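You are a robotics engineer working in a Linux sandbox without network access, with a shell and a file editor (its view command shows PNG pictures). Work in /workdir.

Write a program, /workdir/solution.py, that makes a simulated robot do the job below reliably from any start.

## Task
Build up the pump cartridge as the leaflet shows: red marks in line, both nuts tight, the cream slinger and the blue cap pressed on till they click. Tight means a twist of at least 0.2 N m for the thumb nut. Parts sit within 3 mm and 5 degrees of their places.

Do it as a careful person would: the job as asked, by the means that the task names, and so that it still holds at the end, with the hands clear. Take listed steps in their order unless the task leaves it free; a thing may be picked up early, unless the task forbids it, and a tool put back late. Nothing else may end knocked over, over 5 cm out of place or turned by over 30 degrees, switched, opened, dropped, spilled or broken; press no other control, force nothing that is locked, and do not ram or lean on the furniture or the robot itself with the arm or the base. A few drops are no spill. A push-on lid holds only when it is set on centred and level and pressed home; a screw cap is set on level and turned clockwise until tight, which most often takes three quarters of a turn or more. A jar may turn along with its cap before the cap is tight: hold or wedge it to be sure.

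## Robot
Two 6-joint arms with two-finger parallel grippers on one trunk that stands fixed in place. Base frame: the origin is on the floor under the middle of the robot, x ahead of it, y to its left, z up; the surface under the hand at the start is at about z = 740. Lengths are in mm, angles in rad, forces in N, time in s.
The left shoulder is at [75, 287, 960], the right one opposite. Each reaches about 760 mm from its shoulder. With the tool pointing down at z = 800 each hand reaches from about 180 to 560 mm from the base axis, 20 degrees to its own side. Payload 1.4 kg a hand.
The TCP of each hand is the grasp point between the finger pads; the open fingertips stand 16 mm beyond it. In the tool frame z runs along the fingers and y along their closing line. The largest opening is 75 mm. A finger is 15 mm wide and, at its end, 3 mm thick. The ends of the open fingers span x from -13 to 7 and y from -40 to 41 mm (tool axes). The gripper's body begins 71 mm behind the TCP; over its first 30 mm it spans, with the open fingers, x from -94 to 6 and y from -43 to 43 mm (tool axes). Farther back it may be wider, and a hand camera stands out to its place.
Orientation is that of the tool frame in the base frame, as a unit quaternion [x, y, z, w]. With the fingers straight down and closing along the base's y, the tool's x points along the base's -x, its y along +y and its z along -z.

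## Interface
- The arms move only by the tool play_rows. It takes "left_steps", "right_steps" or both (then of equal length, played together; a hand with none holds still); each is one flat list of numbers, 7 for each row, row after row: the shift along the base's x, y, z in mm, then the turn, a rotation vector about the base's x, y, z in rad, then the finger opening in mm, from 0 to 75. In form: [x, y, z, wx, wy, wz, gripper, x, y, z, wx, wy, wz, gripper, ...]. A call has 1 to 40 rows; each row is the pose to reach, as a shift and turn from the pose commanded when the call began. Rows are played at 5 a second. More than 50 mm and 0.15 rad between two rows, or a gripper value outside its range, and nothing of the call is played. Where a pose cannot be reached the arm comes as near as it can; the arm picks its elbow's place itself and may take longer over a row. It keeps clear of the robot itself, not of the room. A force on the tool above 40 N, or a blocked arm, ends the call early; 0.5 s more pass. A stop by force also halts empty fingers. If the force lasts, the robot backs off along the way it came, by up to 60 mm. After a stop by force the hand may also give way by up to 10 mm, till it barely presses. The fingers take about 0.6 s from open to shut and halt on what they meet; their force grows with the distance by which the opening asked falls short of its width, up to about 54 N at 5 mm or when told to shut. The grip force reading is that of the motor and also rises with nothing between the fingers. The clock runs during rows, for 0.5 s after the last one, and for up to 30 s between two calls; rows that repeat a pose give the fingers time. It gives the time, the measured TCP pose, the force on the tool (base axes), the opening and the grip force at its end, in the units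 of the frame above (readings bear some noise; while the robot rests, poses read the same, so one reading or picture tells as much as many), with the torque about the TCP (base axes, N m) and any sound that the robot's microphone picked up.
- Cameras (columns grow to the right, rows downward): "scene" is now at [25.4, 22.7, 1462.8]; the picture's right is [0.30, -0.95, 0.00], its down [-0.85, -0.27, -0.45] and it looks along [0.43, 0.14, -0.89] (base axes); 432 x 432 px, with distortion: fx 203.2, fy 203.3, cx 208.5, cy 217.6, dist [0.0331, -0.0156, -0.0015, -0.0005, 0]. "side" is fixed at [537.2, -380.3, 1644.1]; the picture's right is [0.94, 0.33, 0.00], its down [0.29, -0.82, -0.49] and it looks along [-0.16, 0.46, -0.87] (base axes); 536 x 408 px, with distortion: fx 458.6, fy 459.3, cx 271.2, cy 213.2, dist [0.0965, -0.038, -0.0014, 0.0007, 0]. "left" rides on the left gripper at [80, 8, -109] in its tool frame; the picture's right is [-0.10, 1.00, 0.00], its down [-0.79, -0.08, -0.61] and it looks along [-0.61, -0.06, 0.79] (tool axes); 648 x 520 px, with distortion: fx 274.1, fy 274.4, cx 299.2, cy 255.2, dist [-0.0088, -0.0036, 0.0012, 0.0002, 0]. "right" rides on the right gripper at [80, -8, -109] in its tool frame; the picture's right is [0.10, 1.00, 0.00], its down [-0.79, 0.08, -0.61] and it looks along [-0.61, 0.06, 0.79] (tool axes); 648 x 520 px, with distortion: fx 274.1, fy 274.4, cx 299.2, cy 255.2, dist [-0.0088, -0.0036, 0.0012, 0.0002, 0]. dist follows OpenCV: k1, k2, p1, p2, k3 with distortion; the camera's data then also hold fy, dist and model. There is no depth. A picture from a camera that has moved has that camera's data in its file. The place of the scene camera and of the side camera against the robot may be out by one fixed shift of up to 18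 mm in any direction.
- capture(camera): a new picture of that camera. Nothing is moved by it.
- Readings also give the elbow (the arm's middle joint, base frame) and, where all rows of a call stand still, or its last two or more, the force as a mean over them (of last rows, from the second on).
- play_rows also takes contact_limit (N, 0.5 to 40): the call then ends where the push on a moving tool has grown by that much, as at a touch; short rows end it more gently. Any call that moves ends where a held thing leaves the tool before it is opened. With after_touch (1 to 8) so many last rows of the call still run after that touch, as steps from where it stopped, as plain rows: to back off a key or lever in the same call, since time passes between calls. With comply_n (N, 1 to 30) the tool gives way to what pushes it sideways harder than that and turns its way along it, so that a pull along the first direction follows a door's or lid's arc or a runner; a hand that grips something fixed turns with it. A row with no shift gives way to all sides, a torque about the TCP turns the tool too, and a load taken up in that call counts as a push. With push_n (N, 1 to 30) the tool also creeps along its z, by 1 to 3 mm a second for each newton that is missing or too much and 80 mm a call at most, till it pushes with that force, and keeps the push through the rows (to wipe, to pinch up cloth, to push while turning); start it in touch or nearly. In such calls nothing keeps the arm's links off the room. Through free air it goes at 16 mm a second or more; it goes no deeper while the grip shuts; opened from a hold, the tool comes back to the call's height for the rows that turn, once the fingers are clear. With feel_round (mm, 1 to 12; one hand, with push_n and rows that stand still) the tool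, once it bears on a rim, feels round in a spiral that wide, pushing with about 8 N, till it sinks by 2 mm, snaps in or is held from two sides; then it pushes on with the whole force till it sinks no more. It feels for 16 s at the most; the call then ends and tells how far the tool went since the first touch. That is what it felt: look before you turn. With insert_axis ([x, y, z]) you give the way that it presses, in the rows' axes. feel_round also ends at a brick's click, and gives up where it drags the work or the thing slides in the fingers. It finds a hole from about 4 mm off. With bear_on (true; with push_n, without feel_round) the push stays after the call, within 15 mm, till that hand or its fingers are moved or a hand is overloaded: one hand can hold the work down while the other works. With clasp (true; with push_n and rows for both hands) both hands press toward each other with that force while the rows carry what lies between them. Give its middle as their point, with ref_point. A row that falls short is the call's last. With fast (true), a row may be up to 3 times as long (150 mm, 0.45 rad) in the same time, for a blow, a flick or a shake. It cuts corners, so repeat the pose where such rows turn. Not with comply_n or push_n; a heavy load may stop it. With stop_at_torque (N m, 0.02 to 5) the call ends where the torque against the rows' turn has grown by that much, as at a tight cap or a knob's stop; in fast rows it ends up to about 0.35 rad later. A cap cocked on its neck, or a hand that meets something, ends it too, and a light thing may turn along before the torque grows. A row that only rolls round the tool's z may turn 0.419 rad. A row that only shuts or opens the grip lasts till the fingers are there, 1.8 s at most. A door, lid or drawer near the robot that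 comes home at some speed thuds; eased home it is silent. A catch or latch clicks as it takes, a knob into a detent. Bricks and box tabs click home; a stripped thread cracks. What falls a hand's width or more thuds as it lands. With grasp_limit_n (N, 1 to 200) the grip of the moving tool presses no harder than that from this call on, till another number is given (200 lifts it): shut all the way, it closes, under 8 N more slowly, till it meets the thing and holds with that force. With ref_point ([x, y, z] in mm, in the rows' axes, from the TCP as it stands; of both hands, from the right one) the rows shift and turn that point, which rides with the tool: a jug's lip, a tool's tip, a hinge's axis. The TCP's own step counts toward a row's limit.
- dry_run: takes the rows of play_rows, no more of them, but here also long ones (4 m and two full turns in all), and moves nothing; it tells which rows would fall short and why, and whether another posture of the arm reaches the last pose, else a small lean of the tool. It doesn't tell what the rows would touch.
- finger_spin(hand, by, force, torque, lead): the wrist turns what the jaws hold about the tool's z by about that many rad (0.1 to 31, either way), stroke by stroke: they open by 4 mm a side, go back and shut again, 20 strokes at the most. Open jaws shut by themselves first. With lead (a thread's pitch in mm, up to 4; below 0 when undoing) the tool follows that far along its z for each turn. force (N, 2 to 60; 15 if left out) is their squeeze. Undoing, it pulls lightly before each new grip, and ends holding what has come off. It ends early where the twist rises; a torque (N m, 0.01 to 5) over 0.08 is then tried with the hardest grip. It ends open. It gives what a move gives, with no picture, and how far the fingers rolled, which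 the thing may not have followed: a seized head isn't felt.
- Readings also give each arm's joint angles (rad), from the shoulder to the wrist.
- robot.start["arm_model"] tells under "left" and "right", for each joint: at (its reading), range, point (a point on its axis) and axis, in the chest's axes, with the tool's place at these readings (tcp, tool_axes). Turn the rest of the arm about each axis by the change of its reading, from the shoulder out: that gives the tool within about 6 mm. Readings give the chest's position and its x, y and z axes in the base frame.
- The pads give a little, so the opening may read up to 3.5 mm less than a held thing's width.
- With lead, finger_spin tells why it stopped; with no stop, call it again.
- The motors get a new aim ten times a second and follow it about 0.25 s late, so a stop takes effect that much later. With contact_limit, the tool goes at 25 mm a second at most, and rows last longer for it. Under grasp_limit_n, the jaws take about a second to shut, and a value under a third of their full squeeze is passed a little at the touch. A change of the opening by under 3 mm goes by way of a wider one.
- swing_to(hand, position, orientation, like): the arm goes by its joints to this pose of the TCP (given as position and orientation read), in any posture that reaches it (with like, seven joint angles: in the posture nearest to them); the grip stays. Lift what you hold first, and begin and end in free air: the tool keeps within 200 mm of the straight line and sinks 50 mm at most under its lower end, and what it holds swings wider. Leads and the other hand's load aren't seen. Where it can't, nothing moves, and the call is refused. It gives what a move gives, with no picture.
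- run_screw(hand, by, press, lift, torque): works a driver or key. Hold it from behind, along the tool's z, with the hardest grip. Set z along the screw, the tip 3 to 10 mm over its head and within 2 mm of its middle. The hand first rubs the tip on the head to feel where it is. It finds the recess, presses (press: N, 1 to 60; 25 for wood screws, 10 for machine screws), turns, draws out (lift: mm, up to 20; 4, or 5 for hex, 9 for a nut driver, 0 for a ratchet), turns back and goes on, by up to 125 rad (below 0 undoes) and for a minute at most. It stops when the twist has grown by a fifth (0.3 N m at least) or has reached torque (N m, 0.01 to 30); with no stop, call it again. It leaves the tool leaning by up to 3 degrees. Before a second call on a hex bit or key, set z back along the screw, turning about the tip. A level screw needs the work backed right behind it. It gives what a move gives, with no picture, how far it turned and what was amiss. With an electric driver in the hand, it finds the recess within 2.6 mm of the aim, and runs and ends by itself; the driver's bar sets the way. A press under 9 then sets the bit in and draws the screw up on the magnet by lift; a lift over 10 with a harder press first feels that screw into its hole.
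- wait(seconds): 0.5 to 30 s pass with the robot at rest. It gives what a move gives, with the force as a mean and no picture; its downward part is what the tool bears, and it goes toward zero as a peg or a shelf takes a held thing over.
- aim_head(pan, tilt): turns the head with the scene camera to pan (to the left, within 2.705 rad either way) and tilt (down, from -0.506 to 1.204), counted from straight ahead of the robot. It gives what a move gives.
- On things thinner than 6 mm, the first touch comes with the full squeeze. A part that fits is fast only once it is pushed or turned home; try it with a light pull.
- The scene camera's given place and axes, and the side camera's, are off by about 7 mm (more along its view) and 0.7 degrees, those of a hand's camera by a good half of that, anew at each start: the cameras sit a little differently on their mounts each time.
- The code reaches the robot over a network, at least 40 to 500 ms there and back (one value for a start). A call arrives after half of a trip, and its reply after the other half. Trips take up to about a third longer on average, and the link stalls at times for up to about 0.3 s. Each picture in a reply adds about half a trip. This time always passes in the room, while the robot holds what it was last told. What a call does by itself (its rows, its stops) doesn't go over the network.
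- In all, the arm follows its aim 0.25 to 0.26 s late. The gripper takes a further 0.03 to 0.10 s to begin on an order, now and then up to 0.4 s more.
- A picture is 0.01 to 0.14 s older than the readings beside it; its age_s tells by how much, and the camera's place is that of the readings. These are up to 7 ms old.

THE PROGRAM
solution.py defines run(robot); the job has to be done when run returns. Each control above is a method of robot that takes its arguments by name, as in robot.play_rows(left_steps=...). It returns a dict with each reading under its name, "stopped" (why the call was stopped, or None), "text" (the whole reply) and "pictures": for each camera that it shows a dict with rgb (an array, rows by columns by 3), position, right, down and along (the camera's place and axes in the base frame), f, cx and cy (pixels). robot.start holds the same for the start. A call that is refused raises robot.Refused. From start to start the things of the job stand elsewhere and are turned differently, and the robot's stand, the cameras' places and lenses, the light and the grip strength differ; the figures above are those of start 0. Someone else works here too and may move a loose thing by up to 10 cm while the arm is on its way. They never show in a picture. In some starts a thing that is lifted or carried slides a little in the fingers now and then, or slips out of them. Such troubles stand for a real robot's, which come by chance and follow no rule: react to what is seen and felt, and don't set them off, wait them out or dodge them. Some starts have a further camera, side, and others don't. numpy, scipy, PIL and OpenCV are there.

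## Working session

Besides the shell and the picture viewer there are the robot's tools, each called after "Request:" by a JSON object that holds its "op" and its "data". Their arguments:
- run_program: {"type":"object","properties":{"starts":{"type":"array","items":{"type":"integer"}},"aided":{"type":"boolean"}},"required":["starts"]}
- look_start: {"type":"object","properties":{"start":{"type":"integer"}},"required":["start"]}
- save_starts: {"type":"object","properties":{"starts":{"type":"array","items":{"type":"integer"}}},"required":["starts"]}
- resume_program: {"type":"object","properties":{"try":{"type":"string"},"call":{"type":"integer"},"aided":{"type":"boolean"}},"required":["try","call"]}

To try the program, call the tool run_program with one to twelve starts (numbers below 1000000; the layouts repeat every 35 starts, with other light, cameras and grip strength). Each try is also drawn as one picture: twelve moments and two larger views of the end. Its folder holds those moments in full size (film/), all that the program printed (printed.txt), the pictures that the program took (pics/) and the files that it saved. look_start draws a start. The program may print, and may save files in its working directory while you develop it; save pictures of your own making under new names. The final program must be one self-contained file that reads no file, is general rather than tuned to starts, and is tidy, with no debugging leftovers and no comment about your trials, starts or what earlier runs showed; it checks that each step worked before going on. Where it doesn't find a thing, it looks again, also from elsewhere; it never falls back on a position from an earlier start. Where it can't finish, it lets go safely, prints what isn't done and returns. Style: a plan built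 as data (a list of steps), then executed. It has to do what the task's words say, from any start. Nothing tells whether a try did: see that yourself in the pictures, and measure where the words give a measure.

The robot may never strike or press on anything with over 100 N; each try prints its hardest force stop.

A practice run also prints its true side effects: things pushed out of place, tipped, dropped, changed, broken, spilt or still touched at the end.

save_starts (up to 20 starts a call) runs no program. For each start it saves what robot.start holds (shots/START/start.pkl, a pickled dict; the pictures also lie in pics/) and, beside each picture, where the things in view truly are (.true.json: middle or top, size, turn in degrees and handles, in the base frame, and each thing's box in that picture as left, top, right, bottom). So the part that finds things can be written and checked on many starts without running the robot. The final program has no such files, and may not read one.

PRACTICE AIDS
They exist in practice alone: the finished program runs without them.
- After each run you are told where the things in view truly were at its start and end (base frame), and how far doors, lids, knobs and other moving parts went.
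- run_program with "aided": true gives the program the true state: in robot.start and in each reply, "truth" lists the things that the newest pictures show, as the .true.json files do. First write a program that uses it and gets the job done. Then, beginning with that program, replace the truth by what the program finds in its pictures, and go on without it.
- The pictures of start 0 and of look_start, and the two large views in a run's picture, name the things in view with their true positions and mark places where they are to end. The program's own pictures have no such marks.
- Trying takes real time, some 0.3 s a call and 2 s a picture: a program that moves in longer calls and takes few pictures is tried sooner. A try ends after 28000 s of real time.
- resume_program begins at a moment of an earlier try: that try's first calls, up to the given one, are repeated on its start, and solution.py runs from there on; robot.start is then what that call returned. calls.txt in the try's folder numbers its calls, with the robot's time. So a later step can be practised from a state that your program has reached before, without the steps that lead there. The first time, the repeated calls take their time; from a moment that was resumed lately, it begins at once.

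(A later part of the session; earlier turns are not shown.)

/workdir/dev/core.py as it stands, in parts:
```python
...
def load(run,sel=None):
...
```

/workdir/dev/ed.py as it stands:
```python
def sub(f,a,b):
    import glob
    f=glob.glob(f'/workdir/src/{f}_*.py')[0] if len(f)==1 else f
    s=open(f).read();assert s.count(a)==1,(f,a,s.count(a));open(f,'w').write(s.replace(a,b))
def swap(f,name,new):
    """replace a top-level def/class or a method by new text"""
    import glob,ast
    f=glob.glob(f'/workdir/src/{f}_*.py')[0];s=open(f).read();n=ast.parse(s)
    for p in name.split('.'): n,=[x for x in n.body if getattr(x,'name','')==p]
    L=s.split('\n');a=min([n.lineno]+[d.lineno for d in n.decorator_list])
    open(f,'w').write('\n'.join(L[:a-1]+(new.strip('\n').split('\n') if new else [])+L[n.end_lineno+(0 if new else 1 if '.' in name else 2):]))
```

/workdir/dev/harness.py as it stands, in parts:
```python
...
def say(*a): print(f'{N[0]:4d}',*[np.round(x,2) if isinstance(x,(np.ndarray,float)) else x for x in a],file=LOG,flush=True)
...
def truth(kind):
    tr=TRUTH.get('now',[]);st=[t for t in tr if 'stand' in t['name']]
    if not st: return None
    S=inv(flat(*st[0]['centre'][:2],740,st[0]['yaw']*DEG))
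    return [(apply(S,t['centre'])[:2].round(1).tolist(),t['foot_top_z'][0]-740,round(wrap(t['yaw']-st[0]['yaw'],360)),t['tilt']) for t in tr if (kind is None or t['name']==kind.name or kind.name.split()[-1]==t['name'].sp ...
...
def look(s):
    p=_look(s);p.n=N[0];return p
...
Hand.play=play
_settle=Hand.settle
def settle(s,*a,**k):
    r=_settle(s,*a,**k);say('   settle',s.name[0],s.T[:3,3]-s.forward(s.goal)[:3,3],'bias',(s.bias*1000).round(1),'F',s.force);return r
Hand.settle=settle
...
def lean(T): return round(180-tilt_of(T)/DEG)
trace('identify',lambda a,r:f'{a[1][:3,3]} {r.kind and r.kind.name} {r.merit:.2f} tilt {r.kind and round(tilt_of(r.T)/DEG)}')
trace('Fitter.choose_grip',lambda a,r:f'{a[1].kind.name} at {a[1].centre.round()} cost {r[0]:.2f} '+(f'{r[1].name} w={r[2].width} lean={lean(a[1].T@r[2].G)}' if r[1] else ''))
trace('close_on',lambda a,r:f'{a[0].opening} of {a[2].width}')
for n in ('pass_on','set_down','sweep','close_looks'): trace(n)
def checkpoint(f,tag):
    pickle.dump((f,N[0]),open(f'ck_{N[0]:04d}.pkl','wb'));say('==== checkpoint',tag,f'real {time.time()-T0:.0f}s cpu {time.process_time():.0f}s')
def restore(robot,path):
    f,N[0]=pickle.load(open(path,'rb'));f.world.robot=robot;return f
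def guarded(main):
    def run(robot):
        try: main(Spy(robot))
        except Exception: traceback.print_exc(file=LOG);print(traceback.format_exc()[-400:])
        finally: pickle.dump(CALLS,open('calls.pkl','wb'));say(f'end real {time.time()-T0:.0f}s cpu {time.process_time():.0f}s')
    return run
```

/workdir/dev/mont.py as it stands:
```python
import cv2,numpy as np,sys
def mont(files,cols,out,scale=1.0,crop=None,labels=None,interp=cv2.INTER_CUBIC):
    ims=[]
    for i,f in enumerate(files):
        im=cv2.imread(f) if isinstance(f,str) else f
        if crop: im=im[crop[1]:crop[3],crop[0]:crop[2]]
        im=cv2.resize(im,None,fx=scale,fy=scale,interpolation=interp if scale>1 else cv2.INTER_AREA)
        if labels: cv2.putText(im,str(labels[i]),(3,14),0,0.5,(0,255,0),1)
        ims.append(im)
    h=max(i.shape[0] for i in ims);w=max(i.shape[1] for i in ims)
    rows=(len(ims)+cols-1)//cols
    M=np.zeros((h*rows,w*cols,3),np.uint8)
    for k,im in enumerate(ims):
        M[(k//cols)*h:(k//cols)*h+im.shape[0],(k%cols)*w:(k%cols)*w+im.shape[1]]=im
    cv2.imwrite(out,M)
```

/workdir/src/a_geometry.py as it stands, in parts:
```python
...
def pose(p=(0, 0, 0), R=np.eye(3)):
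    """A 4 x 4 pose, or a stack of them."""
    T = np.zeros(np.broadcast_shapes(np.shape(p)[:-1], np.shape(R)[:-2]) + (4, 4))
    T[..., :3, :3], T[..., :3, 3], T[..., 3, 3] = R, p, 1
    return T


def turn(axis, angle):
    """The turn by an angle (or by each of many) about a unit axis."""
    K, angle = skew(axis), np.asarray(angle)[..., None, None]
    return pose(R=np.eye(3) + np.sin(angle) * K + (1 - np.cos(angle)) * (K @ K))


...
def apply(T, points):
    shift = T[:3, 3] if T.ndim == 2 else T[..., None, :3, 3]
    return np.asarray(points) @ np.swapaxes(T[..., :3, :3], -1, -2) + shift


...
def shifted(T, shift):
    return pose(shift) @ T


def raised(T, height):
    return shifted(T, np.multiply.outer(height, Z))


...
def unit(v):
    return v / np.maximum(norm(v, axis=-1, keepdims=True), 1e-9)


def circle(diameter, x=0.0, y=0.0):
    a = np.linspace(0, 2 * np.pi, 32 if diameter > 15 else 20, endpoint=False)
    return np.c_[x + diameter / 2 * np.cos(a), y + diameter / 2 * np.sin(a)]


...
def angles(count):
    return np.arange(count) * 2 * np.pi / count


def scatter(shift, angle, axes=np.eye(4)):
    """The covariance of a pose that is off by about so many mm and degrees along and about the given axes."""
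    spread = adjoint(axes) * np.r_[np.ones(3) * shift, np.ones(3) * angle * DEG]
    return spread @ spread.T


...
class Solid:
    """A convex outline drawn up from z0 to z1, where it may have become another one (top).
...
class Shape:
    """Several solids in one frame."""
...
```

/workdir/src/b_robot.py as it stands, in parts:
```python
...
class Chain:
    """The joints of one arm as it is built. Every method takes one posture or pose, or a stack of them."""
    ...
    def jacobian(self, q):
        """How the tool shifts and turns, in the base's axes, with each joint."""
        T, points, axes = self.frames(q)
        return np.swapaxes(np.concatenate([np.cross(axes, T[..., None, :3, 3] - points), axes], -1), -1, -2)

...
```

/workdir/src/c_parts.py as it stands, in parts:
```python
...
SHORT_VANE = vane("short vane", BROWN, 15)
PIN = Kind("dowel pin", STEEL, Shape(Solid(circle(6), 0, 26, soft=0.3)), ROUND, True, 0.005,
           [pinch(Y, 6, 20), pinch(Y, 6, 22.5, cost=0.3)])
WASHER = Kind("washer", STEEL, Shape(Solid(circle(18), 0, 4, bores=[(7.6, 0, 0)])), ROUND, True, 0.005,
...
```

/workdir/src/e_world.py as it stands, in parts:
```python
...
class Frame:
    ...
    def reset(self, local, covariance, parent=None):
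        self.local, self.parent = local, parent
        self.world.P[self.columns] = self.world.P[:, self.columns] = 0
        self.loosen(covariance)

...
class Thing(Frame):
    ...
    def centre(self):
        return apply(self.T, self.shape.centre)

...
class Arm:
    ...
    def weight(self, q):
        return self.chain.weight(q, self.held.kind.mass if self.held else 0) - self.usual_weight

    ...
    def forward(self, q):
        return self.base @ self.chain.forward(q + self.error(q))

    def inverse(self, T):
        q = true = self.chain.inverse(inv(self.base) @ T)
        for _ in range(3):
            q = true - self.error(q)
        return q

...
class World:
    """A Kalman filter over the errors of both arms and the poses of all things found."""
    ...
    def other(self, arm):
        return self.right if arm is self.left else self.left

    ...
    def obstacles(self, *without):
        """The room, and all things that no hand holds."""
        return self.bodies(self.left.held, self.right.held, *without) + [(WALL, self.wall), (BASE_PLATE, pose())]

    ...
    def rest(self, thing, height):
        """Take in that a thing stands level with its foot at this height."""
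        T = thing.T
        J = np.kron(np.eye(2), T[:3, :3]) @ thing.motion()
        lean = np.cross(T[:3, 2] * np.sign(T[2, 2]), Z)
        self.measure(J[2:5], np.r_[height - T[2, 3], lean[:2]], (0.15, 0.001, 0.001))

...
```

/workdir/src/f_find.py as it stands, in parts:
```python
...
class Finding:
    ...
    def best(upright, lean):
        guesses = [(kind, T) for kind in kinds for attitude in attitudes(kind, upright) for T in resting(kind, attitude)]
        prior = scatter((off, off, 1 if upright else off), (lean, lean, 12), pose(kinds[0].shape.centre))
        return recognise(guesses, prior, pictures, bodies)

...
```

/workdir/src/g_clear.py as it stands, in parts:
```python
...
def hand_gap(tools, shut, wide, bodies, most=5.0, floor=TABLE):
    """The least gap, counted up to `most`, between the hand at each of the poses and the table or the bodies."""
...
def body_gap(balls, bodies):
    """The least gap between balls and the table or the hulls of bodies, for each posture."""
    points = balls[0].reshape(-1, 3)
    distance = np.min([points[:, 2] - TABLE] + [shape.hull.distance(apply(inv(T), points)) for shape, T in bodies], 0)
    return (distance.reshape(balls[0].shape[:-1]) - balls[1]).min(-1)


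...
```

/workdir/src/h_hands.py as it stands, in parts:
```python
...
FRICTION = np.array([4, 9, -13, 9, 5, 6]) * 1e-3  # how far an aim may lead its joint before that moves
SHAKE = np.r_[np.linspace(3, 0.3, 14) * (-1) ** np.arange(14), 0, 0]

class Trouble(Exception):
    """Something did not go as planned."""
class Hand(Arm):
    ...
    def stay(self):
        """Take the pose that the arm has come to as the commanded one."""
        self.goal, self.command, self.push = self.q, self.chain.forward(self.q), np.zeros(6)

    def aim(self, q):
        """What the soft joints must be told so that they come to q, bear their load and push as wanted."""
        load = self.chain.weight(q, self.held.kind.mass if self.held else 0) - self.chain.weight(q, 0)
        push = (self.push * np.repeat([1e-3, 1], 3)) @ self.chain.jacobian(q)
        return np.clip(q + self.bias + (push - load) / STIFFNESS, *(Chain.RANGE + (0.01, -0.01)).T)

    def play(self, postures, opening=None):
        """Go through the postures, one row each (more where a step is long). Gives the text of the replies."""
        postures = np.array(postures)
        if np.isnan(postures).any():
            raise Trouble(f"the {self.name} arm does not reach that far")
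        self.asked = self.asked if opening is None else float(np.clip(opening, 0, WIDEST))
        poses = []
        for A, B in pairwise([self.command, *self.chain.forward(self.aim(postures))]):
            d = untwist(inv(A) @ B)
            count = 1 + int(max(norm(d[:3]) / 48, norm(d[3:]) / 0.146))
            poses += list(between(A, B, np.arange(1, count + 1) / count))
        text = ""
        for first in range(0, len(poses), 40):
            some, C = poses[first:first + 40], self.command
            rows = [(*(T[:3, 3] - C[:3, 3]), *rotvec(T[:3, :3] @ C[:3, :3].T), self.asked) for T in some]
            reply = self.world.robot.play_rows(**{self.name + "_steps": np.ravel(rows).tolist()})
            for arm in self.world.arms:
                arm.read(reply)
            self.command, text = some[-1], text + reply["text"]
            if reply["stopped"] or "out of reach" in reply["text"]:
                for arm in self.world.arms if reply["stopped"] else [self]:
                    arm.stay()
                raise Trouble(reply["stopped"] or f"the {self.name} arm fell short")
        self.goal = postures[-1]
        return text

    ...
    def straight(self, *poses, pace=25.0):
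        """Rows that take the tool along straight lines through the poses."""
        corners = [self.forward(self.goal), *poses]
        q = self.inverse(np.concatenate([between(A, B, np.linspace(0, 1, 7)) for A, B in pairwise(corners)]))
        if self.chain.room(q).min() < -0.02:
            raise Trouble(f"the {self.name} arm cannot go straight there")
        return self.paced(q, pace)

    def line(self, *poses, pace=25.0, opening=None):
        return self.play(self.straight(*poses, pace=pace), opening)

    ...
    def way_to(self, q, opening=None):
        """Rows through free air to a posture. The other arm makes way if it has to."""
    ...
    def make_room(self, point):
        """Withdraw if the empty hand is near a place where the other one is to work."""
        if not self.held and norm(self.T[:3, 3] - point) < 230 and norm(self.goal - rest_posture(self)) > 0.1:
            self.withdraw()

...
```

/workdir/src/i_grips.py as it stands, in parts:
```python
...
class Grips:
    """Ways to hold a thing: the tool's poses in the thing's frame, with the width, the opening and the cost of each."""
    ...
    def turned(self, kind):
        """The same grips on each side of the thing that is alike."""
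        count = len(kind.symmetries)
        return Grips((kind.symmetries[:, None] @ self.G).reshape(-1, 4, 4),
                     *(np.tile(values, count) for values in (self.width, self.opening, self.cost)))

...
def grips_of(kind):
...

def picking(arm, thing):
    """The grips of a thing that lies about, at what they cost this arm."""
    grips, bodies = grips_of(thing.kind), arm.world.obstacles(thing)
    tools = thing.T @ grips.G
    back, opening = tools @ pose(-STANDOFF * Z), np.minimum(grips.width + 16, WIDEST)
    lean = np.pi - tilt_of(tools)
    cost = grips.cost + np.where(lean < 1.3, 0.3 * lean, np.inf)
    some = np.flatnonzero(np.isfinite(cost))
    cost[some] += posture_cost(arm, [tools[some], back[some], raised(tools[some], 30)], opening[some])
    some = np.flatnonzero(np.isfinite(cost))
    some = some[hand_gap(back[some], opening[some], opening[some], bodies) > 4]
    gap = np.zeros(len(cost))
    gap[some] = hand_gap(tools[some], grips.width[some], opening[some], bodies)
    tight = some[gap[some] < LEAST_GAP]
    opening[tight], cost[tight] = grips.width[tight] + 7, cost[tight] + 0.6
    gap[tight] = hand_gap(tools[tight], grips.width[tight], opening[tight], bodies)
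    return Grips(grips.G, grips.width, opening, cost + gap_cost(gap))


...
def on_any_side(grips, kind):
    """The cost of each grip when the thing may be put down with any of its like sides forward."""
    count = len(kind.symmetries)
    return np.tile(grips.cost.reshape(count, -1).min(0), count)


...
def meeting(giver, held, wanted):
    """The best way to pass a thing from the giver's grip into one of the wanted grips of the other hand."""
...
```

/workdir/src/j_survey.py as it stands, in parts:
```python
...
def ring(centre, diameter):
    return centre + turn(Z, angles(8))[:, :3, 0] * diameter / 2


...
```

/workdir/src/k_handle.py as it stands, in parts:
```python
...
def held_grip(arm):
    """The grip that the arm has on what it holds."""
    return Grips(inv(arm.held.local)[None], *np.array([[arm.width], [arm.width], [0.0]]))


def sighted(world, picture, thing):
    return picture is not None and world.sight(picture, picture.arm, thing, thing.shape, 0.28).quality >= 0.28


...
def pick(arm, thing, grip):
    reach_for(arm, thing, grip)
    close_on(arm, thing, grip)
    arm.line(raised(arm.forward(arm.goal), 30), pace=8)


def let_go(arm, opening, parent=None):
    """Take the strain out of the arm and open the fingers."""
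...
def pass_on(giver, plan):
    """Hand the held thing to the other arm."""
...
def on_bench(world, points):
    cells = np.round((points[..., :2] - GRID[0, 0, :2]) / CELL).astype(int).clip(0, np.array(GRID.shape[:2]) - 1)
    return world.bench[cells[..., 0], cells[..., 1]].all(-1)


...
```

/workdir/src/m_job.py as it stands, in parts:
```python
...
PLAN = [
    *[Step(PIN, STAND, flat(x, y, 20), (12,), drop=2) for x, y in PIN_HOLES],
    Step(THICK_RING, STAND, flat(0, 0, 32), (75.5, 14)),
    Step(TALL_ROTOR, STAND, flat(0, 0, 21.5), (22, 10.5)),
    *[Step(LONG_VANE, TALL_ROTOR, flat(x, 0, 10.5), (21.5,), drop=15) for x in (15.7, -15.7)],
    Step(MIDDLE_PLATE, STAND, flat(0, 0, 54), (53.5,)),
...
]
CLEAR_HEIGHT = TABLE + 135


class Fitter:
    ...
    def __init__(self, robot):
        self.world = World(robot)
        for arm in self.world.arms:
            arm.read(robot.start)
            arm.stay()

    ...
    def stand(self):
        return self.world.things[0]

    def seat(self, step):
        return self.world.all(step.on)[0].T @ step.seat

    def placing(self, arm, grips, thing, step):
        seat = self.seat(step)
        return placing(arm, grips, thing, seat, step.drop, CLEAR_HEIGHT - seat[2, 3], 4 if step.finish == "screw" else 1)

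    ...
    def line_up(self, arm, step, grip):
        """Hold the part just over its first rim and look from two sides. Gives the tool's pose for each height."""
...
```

```bash
cd /workdir; cat > dev/x1.py <<'E'
def main(robot):
    f=restore(robot,'/workdir/runs/016_start0/ck_0082.pkl');w=f.world
    st=PLAN[0];a=w.left;t=a.held
    tool=lambda h,o=(0,0):shifted(raised(f.seat(st),h),(*o,0))@inv(t.local)
    rel=lambda:(t.T[:3,3]-f.seat(st)[:3,3]).round(1)
    def shake(rows,amp=1):
        a.play([*rows,*(rows[-1]+amp*np.outer(SHAKE,FRICTION))])
    a.bias[:]=0
    shake(a.straight(tool(110)));q0=a.goal
    for s in [*np.arange(0,2.1,.15),*np.arange(1.5,-1.6,-.3)]:
        a.play([q0+s*FRICTION]*2);say(round(s,2),((a.q-q0)*1000).round(1),((a.goal-a.q)*1000).round(1))
    for name,S in dict(std=SHAKE,slow=np.r_[np.repeat(np.linspace(1.8,.7,10)*(-1)**np.arange(10),2),0,0],long=np.r_[np.linspace(2.4,.8,30)*(-1)**np.arange(30),0,0],short=np.r_[np.linspace(2.6,.9,10)*(-1)**np.arange(10),0,0]).items():
        E=[]
        for k in range(7):
            q=a.inverse(tool(110+RANDOM.uniform(-4,4),RANDOM.uniform(-2,2,2)));a.play(q+np.outer(np.r_[0,S],FRICTION));E.append(np.r_[(a.q-q)*1000,a.T[:3,3]-a.forward(q)[:3,3]])
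        say(name,np.mean(E,0),np.std(E,0))
run=guarded(main)
E
```

```text
(no output)
```

Request:
{"op": "resume_program", "data": {"try": "016_start0", "call": 82}}

```text
start 0: the program ran to its end; ended at 374 s after 55 calls; force stops 0; side effects: vp dowel0 is still touched; picture: runs/018_start0/film.png
truly, at the start (base frame, mm): cartridge stand middle [396.0, 71.0, 794.0], turned -15.0 degrees; thick stator ring middle [267.0, 303.0, 766.0], turned -92.0 degrees; middle plate middle [440.0, 534.0, 754.0], turned 21.0 degrees; thin stator ring middle [281.0, 512.0, 760.0], turned -12.0 degrees; end cover middle [402.0, 312.0, 761.0], turned -94.0 degrees; tall rotor middle [585.0, 510.0, 766.0], turned 71.0 degrees; short rotor middle [502.0, 404.0, 777.0], turned 86.0 degrees; long vane middle [298.0, -101.0, 760.0], turned -93.0 degrees; short vane middle [619.0, -187.0, 748.0], turned 14.0 degrees; dowel pin middle [363.0, -105.0, 759.0], turned -93.0 degrees; clamp washer middle [357.0, -215.0, 764.0], turned -93.0 degrees; long vane middle [295.0, -156.0, 760.0], turned -93.0 degrees; short vane middle [224.0, -186.0, 748.0], turned 10.0 degrees; dowel pin middle [360.0, -160.0, 759.0], turned -93.0 degrees; clamp washer middle [354.0, -269.0, 764.0], turned -93.0 degrees; bearing bush middle [262.0, 91.0, 748.0], turned 19.0 degrees
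truly, at the end (base frame, mm): cartridge stand middle [396.0, 71.0, 794.0], turned -15.0 degrees; thick stator ring middle [267.0, 303.0, 766.0], turned -92.0 degrees; middle plate middle [440.0, 534.0, 754.0], turned 21.0 degrees; thin stator ring middle [281.0, 512.0, 760.0], turned -12.0 degrees; end cover middle [402.0, 312.0, 761.0], turned -94.0 degrees; tall rotor middle [585.0, 510.0, 766.0], turned 71.0 degrees; short rotor middle [502.0, 404.0, 777.0], turned 86.0 degrees; long vane middle [298.0, -101.0, 760.0], turned -93.0 degrees; short vane middle [619.0, -187.0, 748.0], turned 14.0 degrees; dowel pin middle [426.0, 83.0, 884.0], turned 136.0 degrees; clamp washer middle [357.0, -215.0, 764.0], turned -93.0 degrees; long vane middle [295.0, -156.0, 760.0], turned -93.0 degrees; short vane middle [224.0, -186.0, 748.0], turned 10.0 degrees; clamp washer middle [354.0, -270.0, 764.0], turned -93.0 degrees; bearing bush middle [262.0, 91.0, 748.0], turned 19.0 degrees; exhaust valve middle [396.0, 171.0, 750.0], turned -142.0 degrees
```

```bash
cd /workdir; cut -c1-330 runs/018*/log.txt
```

```text
  84 0.0 [-0.9 -0.1 -0.3  0.1  2.3 -0.4] [ 0.9  0.1  0.3 -0.1 -2.3  0.4]
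  85 0.15 [-1.  -0.  -0.5  0.   2.4 -0.4] [ 1.6  1.4 -1.5  1.3 -1.6  1.3]
  86 0.3 [-1.  -0.2 -0.5  0.1  2.3 -0.4] [ 2.2  2.9 -3.4  2.6 -0.8  2.2]
  87 0.45 [-0.8 -0.4 -1.4  1.3  2.2 -0.3] [ 2.6  4.4 -4.4  2.8  0.   3. ]
  88 0.6 [-0.5 -0.3 -1.5  1.2  2.3 -0.7] [ 2.9  5.7 -6.3  4.2  0.7  4.3]
  89 0.75 [-0.5 -0.3 -1.5  1.2  2.3 -0.7] [ 3.5  7.  -8.2  5.6  1.5  5.2]
  90 0.9 [  2.2   2.8 -11.    9.7   6.7   0.5] [ 1.4  5.3 -0.7 -1.6 -2.2  4.9]
  91 1.05 [  1.6   2.6 -11.    9.8   5.5   0.3] [ 2.6  6.8 -2.7 -0.4 -0.2  6. ]
  92 1.2 [  2.2   2.6 -11.1   9.8   6.7   0.5] [ 2.6  8.2 -4.5  1.  -0.7  6.7]
  93 1.35 [  4.6   7.1 -17.6  11.9   6.9   2.6] [ 0.8  5.1  0.1  0.3 -0.1  5.5]
  94 1.5 [  4.9   8.  -18.1  11.8   7.    2.8] [ 1.1  5.5 -1.4  1.7  0.5  6.2]
  95 1.65 [  4.4  10.8 -22.9  13.2   7.    2.6] [2.2 4.1 1.5 1.6 1.3 7.3]
  96 1.8 [  4.5  10.8 -23.   13.1   6.9   2.7] [ 2.7  5.4 -0.4  3.1  2.1  8.1]
  97 1.95 [  4.5  10.8 -23.   13.1   6.9   2.7] [ 3.3  6.7 -2.4  4.4  2.8  9. ]
  98 2.1 [  6.7  12.5 -22.6  13.6   9.4  11.7] [ 1.7  6.4 -4.7  5.3  1.1  0.9]
  99 1.5 [  5.5  11.8 -22.9  14.4   9.   11.3] [ 0.5  1.7  3.4 -0.9 -1.5 -2.3]
 100 1.2 [  5.3  12.3 -22.8  14.7   8.8  11.3] [-0.5 -1.5  7.2 -3.9 -2.8 -4.1]
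 101 0.9 [  3.9  12.3 -22.8  14.7   8.8  11.7] [-0.3 -4.2 11.1 -6.6 -4.3 -6.3]
 102 0.6 [  4.2  10.8 -13.2  10.9   6.9   4.8] [-1.8 -5.4  5.4 -5.5 -3.9 -1.2]
 103 0.3 [  2.7  10.5 -13.   11.3   7.    2.8] [-1.5 -7.8  9.1 -8.6 -5.5 -1. ]
 104 -0.0 [  0.6  10.6 -13.   11.2   4.3   2.3] [ -0.6 -10.6  13.  -11.2  -4.3  -2.3]
 105 -0.3 [  0.5  10.4 -13.   11.3   4.3   2.3] [ -1.7 -13.1  16.9 -14.   -5.8  -4.1]
 106 -0.6 [  0.6  10.1 -13.   11.5   4.2   2.2] [ -3.  -15.5  20.8 -16.9  -7.2  -5.8]
 107 -0.9 [-2.2 -3.1  4.6 -2.4  2.3 -4.7] [-1.4 -5.   7.1 -5.7 -6.8 -0.7]
 108 -1.2 [-2.6 -3.2  6.2 -4.6  0.  -6.2] [-2.2 -7.6  9.4 -6.2 -6.  -1. ]
 109 -1.5 [-2.8 -3.3  6.3 -4.5  0.1 -6.3] [ -3.2 -10.2  13.2  -9.   -7.6  -2.7]
 116 std [-0.82  2.91 -7.    7.61  0.88 -0.79  0.23  0.43  0.52] [0.22 1.07 2.72 1.61 0.68 0.91 0.4  0.23 0.48]
 123 slow [-1.14  2.59 -2.42  3.87  0.91 -1.52 -0.09  0.71 -0.5 ] [0.74 1.59 3.45 2.08 1.18 2.26 0.56 0.42 0.72]
 130 long [-1.08  1.78 -6.32  6.77  0.58 -0.95  0.32  0.45  0.82] [0.53 1.48 2.79 1.48 1.36 1.45 0.59 0.17 0.59]
 137 short [-0.78  0.95 -6.11  6.72  1.45 -1.27  0.29  0.48  1.05] [0.53 1.85 3.09 2.55 0.99 1.55 0.33 0.32 0.37]
 137 end real 116s cpu 1s
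```

```bash
cd /workdir; cat > dev/x1.py <<'E'
def main(robot):
    f=restore(robot,'/workdir/runs/016_start0/ck_0082.pkl');w=f.world
    st=PLAN[0];a=w.left;t=a.held
    tool=lambda h,o=(0,0):shifted(raised(f.seat(st),h),(*o,0))@inv(t.local)
    out=unit((t.T[:3,3]-a.chain.points[0])[:2]);R=np.array([out,[-out[1],out[0]]])
    def rel():
        d=t.T[:3,3]-f.seat(st)[:3,3];return np.r_[R@d[:2],d[2]].round(1)
    S=np.outer(np.r_[np.linspace(2.6,.9,10)*(-1)**np.arange(10),0,0],FRICTION)
    a.bias[:]=0;a.command=shifted(a.command,(.1,.5,.5))
    e1=np.eye(6)[1]
    for o in [(0,0)]*3+[(0,1),(0,-1),(0,2),(0,-2),(1,0),(2,0),(-1,0),(-2,0),(-3,0),(-4,0)]+[(0,-5)]*4:
        q=a.inverse(tool(13,o@R));dip=e1/-a.chain.jacobian(q)[2,1]
        a.play([*a.straight(tool(17),pace=8),*(q-3*dip+S),q+e1*FRICTION,q+e1*FRICTION+2*dip,q+e1*FRICTION+3*dip]);r0=rel();F=a.force
        q=a.inverse(tool(7,r0[:2]@R));a.play([q,*(q+S*(.6 if o==(0,-5) and N[0]%4<2 else 1))])
        say(o,r0,F,'->',rel(),a.force)
run=guarded(main)
E
```

```text
(no output)
```

Request:
{"op": "resume_program", "data": {"try": "016_start0", "call": 82}}

```text
start 0: the program ran to its end; ended at 333 s after 34 calls; force stops 0; side effects: vp dowel0 is still touched; picture: runs/019_start0/film.png
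truly, at the start (base frame, mm): cartridge stand middle [396.0, 71.0, 794.0], turned -15.0 degrees; thick stator ring middle [267.0, 303.0, 766.0], turned -92.0 degrees; middle plate middle [440.0, 534.0, 754.0], turned 21.0 degrees; thin stator ring middle [281.0, 512.0, 760.0], turned -12.0 degrees; end cover middle [402.0, 312.0, 761.0], turned -94.0 degrees; tall rotor middle [585.0, 510.0, 766.0], turned 71.0 degrees; short rotor middle [502.0, 404.0, 777.0], turned 86.0 degrees; long vane middle [298.0, -101.0, 760.0], turned -93.0 degrees; short vane middle [619.0, -187.0, 748.0], turned 14.0 degrees; dowel pin middle [363.0, -105.0, 759.0], turned -93.0 degrees; clamp washer middle [357.0, -215.0, 764.0], turned -93.0 degrees; long vane middle [295.0, -156.0, 760.0], turned -93.0 degrees; short vane middle [224.0, -186.0, 748.0], turned 10.0 degrees; dowel pin middle [360.0, -160.0, 759.0], turned -93.0 degrees; clamp washer middle [354.0, -269.0, 764.0], turned -93.0 degrees; bearing bush middle [262.0, 91.0, 748.0], turned 19.0 degrees
truly, at the end (base frame, mm): cartridge stand middle [396.0, 71.0, 794.0], turned -15.0 degrees; thick stator ring middle [267.0, 303.0, 766.0], turned -92.0 degrees; middle plate middle [440.0, 534.0, 754.0], turned 21.0 degrees; thin stator ring middle [281.0, 512.0, 760.0], turned -12.0 degrees; end cover middle [402.0, 312.0, 761.0], turned -94.0 degrees; tall rotor middle [585.0, 510.0, 766.0], turned 71.0 degrees; short rotor middle [502.0, 404.0, 777.0], turned 86.0 degrees; long vane middle [298.0, -101.0, 760.0], turned -93.0 degrees; short vane middle [619.0, -187.0, 748.0], turned 14.0 degrees; dowel pin middle [425.0, 75.0, 787.0], turned 136.0 degrees; clamp washer middle [357.0, -215.0, 764.0], turned -93.0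 degrees; long vane middle [295.0, -156.0, 760.0], turned -93.0 degrees; short vane middle [224.0, -186.0, 748.0], turned 10.0 degrees; clamp washer middle [354.0, -270.0, 764.0], turned -93.0 degrees; bearing bush middle [262.0, 91.0, 748.0], turned 19.0 degrees; exhaust valve middle [396.0, 171.0, 750.0], turned -142.0 degrees
```

```bash
cd /workdir; cut -c1-330 runs/019*/log.txt; cd dev; python - <<'E'
from core import *
C=sum([pickle.load(open(f,'rb')) for f in glob.glob('/workdir/runs/01[6789]*/calls.pkl')],[])
ch=Chain(1);A=[];B=[]
for n,h,cmd,q,F,M,goal,held in C:
    if h=='left' and n<131:
        A.append(q-cmd);B.append(np.r_[F*1e-3,M]@ch.jacobian(q))
A=np.array(A);B=np.array(B)
for k in range(6): print(k,np.polyfit(A[:,k],B[:,k],1),np.corrcoef(A[:,k],B[:,k])[0,1].round(2),A[:,k].std().round(4))
E
```

```text
  84 (0, 0) [-1.1  1.1 10. ] [-4.4  0.4  0.3] -> [-0.5  0.6  7.3] [ 1.5 -0.7 -0.9]
  86 (0, 0) [-0.4 -0.3  9.3] [0.8 0.9 1.1] -> [-0.2 -0.4  7. ] [ 0.8  0.7 -1.1]
  88 (0, 0) [-0.2 -0.  10.2] [0.1 0.3 0.9] -> [ 0.1 -0.   7. ] [-0.1  0.9 -0.3]
  90 (0, 1) [-0.4  0.5 10.6] [-1.6  0.8  0.1] -> [-0.2 -0.5  6.3] [-3.1  1.4  0.9]
  92 (0, -1) [-0.1 -1.1 11.8] [-0.4  0.4  2.6] -> [ 0.2 -0.9  6.4] [ 1.1  0.7 -0.2]
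  94 (0, 2) [ 0.7  2.  13.1] [-1.8  0.7  3.9] -> [0.9 0.9 6.9] [ 0.5 -1.1  0. ]
  96 (0, -2) [-0.3 -2.7 13.1] [-1.8 -0.4  2.9] -> [ 0.6 -3.3 13.2] [ 1.1 -0.9  1.4]
  98 (1, 0) [ 0.3 -0.1 10. ] [-0.6  0.   0.1] -> [0.3 0.4 7.2] [ 1.2 -0.1  0.1]
 100 (2, 0) [ 2.6  0.1 13.1] [-0.2 -0.3  2.1] -> [ 4.2 -0.7 13.1] [0.5 0.4 1.3]
 102 (-1, 0) [-0.8  0.5 13. ] [ 3.2 -0.5  0.4] -> [0.2 0.  7. ] [ 0.8 -1.   0. ]
 104 (-2, 0) [-2.   0.2 13. ] [-0.7  0.8  3.6] -> [-0.  -0.2  8.9] [-0.5  0.5 -0.1]
 106 (-3, 0) [-1.6 -0.6 13.2] [ 0.2 -0.1  3. ] -> [ 0.  -0.4  6.4] [-0.4  0.  -1.4]
 108 (-4, 0) [-3.6  0.  13.3] [1.  0.1 2.8] -> [-2.  -0.8 13.2] [-1.1  1.4  2.4]
 110 (0, -5) [ 0.3 -5.1 13.3] [-1.9  1.   2.4] -> [ 1.2 -6.1 13.4] [-0.8  1.   2.8]
 112 (0, -5) [ 0.8 -5.7 13.3] [-0.2  0.1  3.2] -> [ 2.7 -6.6 13.3] [-0.5  0.2  1.9]
 114 (0, -5) [ 0.2 -5.8 13.2] [-1.   0.   3.3] -> [ 1.1 -6.3 13.3] [-1.9  0.3  1.9]
 116 (0, -5) [-0.2 -5.4 13.3] [-1.3  0.9  2.7] -> [ 1.5 -6.5 13.3] [-1.   0.2  1.2]
 116 end real 99s cpu 1s
0 [1.21 0.01] 0.01 0.0018
1 [35.61 -0.01] 0.53 0.0071
2 [41.73  0.15] 0.45 0.0055
3 [-16.43   0.15] -0.24 0.0053
4 [ 6.85 -0.02] 0.24 0.0037
5 [ 6.73 -0.01] 0.36 0.0033
```

```bash
cd /workdir/dev; python - <<'E'
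from ed import *
sub('h','SHAKE = np.r_[np.linspace(3, 0.3, 14) * (-1) ** np.arange(14), 0, 0]','SHAKE = np.outer(np.r_[np.linspace(2.6, 0.9, 10) * (-1) ** np.arange(10), 0, 0], FRICTION)')
swap('h','Hand.settle','''
    def shake(self, rows, opening=None):
        """Play rows, then shake the joints free of their friction."""
        return self.play([*rows, *(rows[-1] + SHAKE)], opening)

    def settle(self, rows, opening=None):
        """Play and shake in free air, and note how far from their aim the joints come to rest."""
        self.shake(rows, opening)
        J = self.chain.jacobian(self.q)
        off, usual = J @ (self.goal - self.q), np.repeat([1.2, 0.006], 3)
        self.bias = self.bias + np.clip(off - 0.75 * np.clip(off, -usual, usual), -4 * usual, 4 * usual)
''')
swap('h','Hand.aim','''
    def aim(self, q):
        """The pose that the soft joints must be told so that they come to q, bear their load and push as wanted."""
        load = self.chain.weight(q, self.held.kind.mass if self.held else 0) - self.chain.weight(q, 0)
        push = (self.push * np.repeat([1e-3, 1], 3)) @ self.chain.jacobian(q)
        T = self.chain.forward(np.clip(q + (push - load) / STIFFNESS, *(Chain.RANGE + (0.01, -0.01)).T))
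        return pose(T[..., :3, 3] + self.bias[:3], rot(self.bias[3:]) @ T[..., :3, :3])
''')
sub('h','*self.chain.forward(self.aim(postures))','*self.aim(postures)')
sub('h','''        self.goal, self.command, self.push = self.q, self.chain.forward(self.q), np.zeros(6)
''','''        self.goal, self.command = self.q, self.chain.forward(self.q)
        self.bias, self.push = np.zeros(6), np.zeros(6)
''')
sub('c','''Shape(Solid(circle(6), 0, 26, soft=0.3)), ROUND, True, 0.005,
           [''','''Shape(Solid(circle(4.2), 0, 1.3, top=circle(5.9)), Solid(circle(5.9), 1.3, 24.7),
                                     Solid(circle(5.9), 24.7, 26, top=circle(4.2))),
           ROUND, True, 0.005, [''')
sub('i','''def picking(arm, thing):
    """The grips of a thing that lies about, at what they cost this arm."""''','''def picking(arm, thing, T):
    """The grips of a thing that lies at T, at what they cost this arm."""''')
sub('i','tools = thing.T @ grips.G\n    back','tools = T @ grips.G\n    back')
swap('k','set_down','''
def resting_places(arm, keep_free=()):
    """Poses of the tool that put the held thing on a free piece of the bench: upright if it can, else as it hangs."""
    world, thing = arm.world, arm.held
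    shape, grip = thing.shape, held_grip(arm)
    places = arm.chain.points[0] * (1, 1, 0) + RANDOM.uniform((190, -330, TABLE + 8), (480, 330, TABLE + 8), (1500, 3))
    gap = body_gap((places[:, None] + 200 * Z, np.array([shape.radius])),
                   [(other, raised(T, 200)) for other, T in [*world.obstacles(), *keep_free]])
    worth = np.minimum(gap, 45) - np.abs(norm(places - arm.chain.points[0], axis=1) - 380) / 8
    worth[~on_bench(world, ring(places[:, None], 2 * shape.radius + 40)) | (gap < 3)] = -np.inf
    for attitude in (pose(), DOWN @ pose(R=thing.local[:3, :3])):
        lying = attitude @ pose(-shape.centre)
        lying = raised(lying, -8 - apply(lying, shape.corners)[:, 2].min())
        ways = Grips(turn(Z, angles(24)) @ lying @ grip.G, *np.repeat([grip.width, grip.width, [0]], 24, axis=1))
        for k in np.argsort(-worth)[:min(40, np.isfinite(worth).sum())]:
            able = placing(arm, ways, thing, pose(places[k]), 0, 60).best(24)
            yield from pose(places[k]) @ RANDOM.permutation(able.G)[:4]


def set_down(arm, tool):
    arm.settle(arm.way_to(arm.inverse(raised(tool, 60))))
    arm.settle(arm.straight(raised(tool, 6)))
    arm.line(raised(tool, -4), pace=3)
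    let_go(arm, arm.width + 14)
    arm.line(raised(tool, 60), pace=15)
''')
swap('m','Fitter.choose_grip','''
    def wanted(self, arm, thing, step):
        """All grips of a part, at what it costs this arm to fit the part from them."""
        if arm not in self.wishes:
            grips = self.wishes[arm] = self.placing(arm, grips_of(thing.kind), thing, step)
            grips.cost = on_any_side(grips, thing.kind)
        return self.wishes[arm]

    def choose_grip(self, thing, T, step):
        """The arm and the grip to take a part from T with, so that this arm, or else the other one, can fit it."""
        picks = {arm: picking(arm, thing, T) for arm in self.world.arms}
        options = []
        for arm, grips in picks.items():
            if len(grips.best()):
                total = grips.cost + self.wanted(arm, thing, step).cost
                options.append((total.min(), arm, grips[total.argmin()]))
        for arm, grips in picks.items():
            ways = len(grips) // len(thing.kind.symmetries)
            for grip in grips[grips.cost.reshape(-1, ways).argmin(0) * ways + np.arange(ways)].best(24)[::3]:
                if min(option[0] for option in options) > grip.cost + 2.5:
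                    cost = meeting(arm, grip, self.wanted(self.world.other(arm), thing, step)).cost
                    options.append((grip.cost + 2 + min(cost, 20), arm, grip))
        return min(options, key=lambda option: option[0], default=(np.inf, None, None))

    def fetch(self, step):
        """Get a part for the step into a hand that can fit it. Gives that arm and its grip."""
        world, self.wishes = self.world, {}
        parts = [thing for thing in world.all(step.kind) if not thing.fitted]
        for _ in range(3):
            (_, arm, grip), part = min(((self.choose_grip(part, part.T, step), part) for part in parts),
                                       key=lambda option: option[0][0])
            if arm is None:
                raise Trouble(f"the {step.kind.name} lies where it cannot be gripped")
            world.other(arm).make_room(part.centre)
            pick(arm, part, grip)
            for last in (False, True):
                ways = self.placing(arm, held_grip(arm).turned(part.kind), part, step).best()
                cost = ways.cost.min(initial=np.inf)
                if cost > 2.5 and not last:
                    plan = meeting(arm, held_grip(arm)[0], self.wanted(world.other(arm), part, step))
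                    if plan.cost + 2 < cost:
                        pass_on(arm, plan)
                        arm = world.other(arm)
                        continue
                if len(ways):
                    return arm, ways[0]
            set_down(arm, min(islice(resting_places(arm), 8),
                              key=lambda tool: self.choose_grip(part, tool @ part.local, step)[0]))
            parts = [part]
        raise Trouble(f"no grip was found from which the {step.kind.name} can be fitted")
''')
sub('m','''        self.world = World(robot)
''','''        self.world, self.wishes = World(robot), {}
''')
open('/workdir/src/m_job.py','a').write('''
    def offset(self, part, step):
        """Where a part is, counted from its seat."""
        return part.T[:3, 3] - self.seat(step)[:3, 3]

    def feel_in(self, arm, step, tool, rim):
        """Tap the part on a rim, each time where the way in is likeliest, till it goes in.

        A tap is made by the shoulder alone: the other joints stick, so it is known where the part will land.
        """
        part, odds, shoulder = arm.held, (1 + (AROUND ** 2).sum(1) / 2) ** -2.5, np.eye(6)[1]
        reach = np.exp(-cdist(AROUND, AROUND, "sqeuclidean"))
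        for _ in range(14):
            aim = AROUND[(reach @ odds).argmax()]
            q = arm.inverse(shifted(tool(rim), aim))
            dip = shoulder / -arm.chain.jacobian(q)[2, 1]
            arm.play([*arm.straight(shifted(tool(rim + 4), aim), pace=6), *(q - 3.5 * dip + SHAKE),
                      *(q + shoulder * FRICTION + np.outer((0, 1.5, 2.5), dip))])
            landed = self.offset(part, step) * (1, 1, 0)
            arm.shake([arm.inverse(shifted(tool(max(rim - 6, step.drop)), landed))])
            there = self.offset(part, step)
            self.note("tap", rim, aim, landed, there)
            if there[2] < rim - 2.7:
                return there * (0.7, 0.7, 0)
            for tried in (landed, there):
                odds = odds * (1 - 0.8 * np.exp(-((AROUND - tried)[:, :2] ** 2).sum(1) / 0.7))
        raise Trouble(f"the {part.kind.name} does not go in")

    def note(self, *a):
        say('  ', *a)

    def lower(self, arm, step, tool):
        aside = np.zeros(3)
        for rim in step.rims:
            aside = self.feel_in(arm, step, tool, rim)
        arm.shake(arm.straight(shifted(tool(step.drop or -2), aside), pace=5))
        self.note("lowered", self.offset(arm.held, step))
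        if self.offset(arm.held, step)[2] > step.drop + 2.5:
            raise Trouble(f"the {step.kind.name} does not go home")

    def release(self, arm, step):
        """Let go of the fitted part, opening as wide as there is room, and draw the hand up."""
        world, part = self.world, arm.held
        openings = np.minimum(arm.width + np.array([5, 9, 14]), WIDEST)
        gaps = [hand_gap(raised(arm.T, np.array([0, 10, 25])), wide, wide, world.obstacles(), 2.5).min() for wide in openings]
        let_go(arm, openings[np.argmax(gaps + openings / 20)], self.stand)
        arm.line(raised(arm.T, 15), raised(arm.T, CLEAR_HEIGHT + 15 - arm.T[2, 3]), pace=10)
        part.reset(inv(self.stand.T) @ self.seat(step), scatter((0.6, 0.6, 2), 1), self.stand)
        part.fitted = True

    def fit(self, step):
        arm, grip = self.fetch(step)
        part = arm.held
        tool = self.line_up(arm, step, grip)
        self.lower(arm, step, tool)
        self.release(arm, step)
        for hand in self.world.arms:
            picture = hand.look()
            for thing in (self.stand, part):
                sighted(self.world, picture, thing)
        self.note("FITTED", part.kind.name, self.offset(part, step), truth(part.kind))
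''')
sub('m','CLEAR_HEIGHT = TABLE + 135\n','CLEAR_HEIGHT = TABLE + 135\nAROUND = np.array(list(product(np.arange(-3.6, 3.7, 0.3), np.arange(-3.6, 3.7, 0.3), [0])))\n')
sub('harness.py',"'bias',(s.bias*1000).round(1),'F',s.force)","'bias',(s.bias*np.repeat([1,1000],3)).round(1))")
sub('harness.py',"at {a[1].centre.round()}","at {a[2][:3,3].round()}")
sub('harness.py',"lean(a[1].T@r[2].G)","lean(a[2]@r[2].G)")
E
cat > x1.py <<'E'
def main(robot):
    f=restore(robot,'/workdir/runs/016_start0/ck_0069.pkl');w=f.world
    for k,st in enumerate(PLAN[:14]):
        f.fit(st);checkpoint(f,k+1)
run=guarded(main)
E
```

```text
(no output)
```

Request:
{"op": "resume_program", "data": {"try": "016_start0", "call": 69, "aided": true}}

```text
start 0: the program ran to its end; ended at 766 s after 232 calls; force stops 0; side effects: none; picture: runs/020_start0/film.png
truly, at the start (base frame, mm): cartridge stand middle [396.0, 71.0, 794.0], turned -15.0 degrees; thick stator ring middle [267.0, 303.0, 766.0], turned -92.0 degrees; middle plate middle [440.0, 534.0, 754.0], turned 21.0 degrees; thin stator ring middle [281.0, 512.0, 760.0], turned -12.0 degrees; end cover middle [402.0, 312.0, 761.0], turned -94.0 degrees; tall rotor middle [585.0, 510.0, 766.0], turned 71.0 degrees; short rotor middle [502.0, 404.0, 777.0], turned 86.0 degrees; long vane middle [298.0, -101.0, 760.0], turned -93.0 degrees; short vane middle [619.0, -187.0, 748.0], turned 14.0 degrees; dowel pin middle [363.0, -105.0, 759.0], turned -93.0 degrees; clamp washer middle [357.0, -215.0, 764.0], turned -93.0 degrees; long vane middle [295.0, -156.0, 760.0], turned -93.0 degrees; short vane middle [224.0, -186.0, 748.0], turned 10.0 degrees; dowel pin middle [360.0, -160.0, 759.0], turned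 -93.0 degrees; clamp washer middle [354.0, -269.0, 764.0], turned -93.0 degrees; bearing bush middle [262.0, 91.0, 748.0], turned 19.0 degrees
truly, at the end (base frame, mm): cartridge stand middle [396.0, 71.0, 794.0], turned -15.0 degrees; thick stator ring middle [396.0, 72.0, 785.0], turned -15.0 degrees; middle plate middle [396.0, 71.0, 801.0], turned 165.0 degrees; thin stator ring middle [396.0, 71.0, 814.0], turned -15.0 degrees; end cover middle [402.0, 312.0, 761.0], turned -94.0 degrees; tall rotor middle [396.0, 71.0, 789.0], turned -16.0 degrees; short rotor middle [395.0, 71.0, 828.0], turned -16.0 degrees; long vane middle [379.0, 75.0, 785.0], turned -16.0 degrees; short vane middle [619.0, -187.0, 748.0], turned 14.0 degrees; clamp washer middle [358.0, -215.0, 764.0], turned -93.0 degrees; long vane middle [412.0, 66.0, 785.0], turned -16.0 degrees; short vane middle [224.0, -186.0, 748.0], turned 10.0 degrees; clamp washer middle [355.0, -270.0, 764.0], turned -93.0 degrees; bearing bush middle [262.0, 91.0, 748.0], turned 19.0 degrees; exhaust valve middle [396.0, 171.0, 750.0], turned -142.0 degrees; thumb nut middle [530.0, -84.0, 764.0], turned -27.0 degrees
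~~~~~^^^^^^
  File "/workdir/src/m_job.py", line 91, in fetch
    pick(arm, part, grip)
    ~~~~^^^^^^^^^^^^^^^^^
  File "/workdir/src/k_handle.py", line 55, in pick
    reach_for(arm, thing, grip)
    ~~~~~~~~~^^^^^^^^^^^^^^^^^^
  File "/workdir/src/k_handle.py", line 37, in reach_for
    raise Trouble(f"the {thing.kind.name} is not where it was")
core.Trouble: the short vane is not where it was
```

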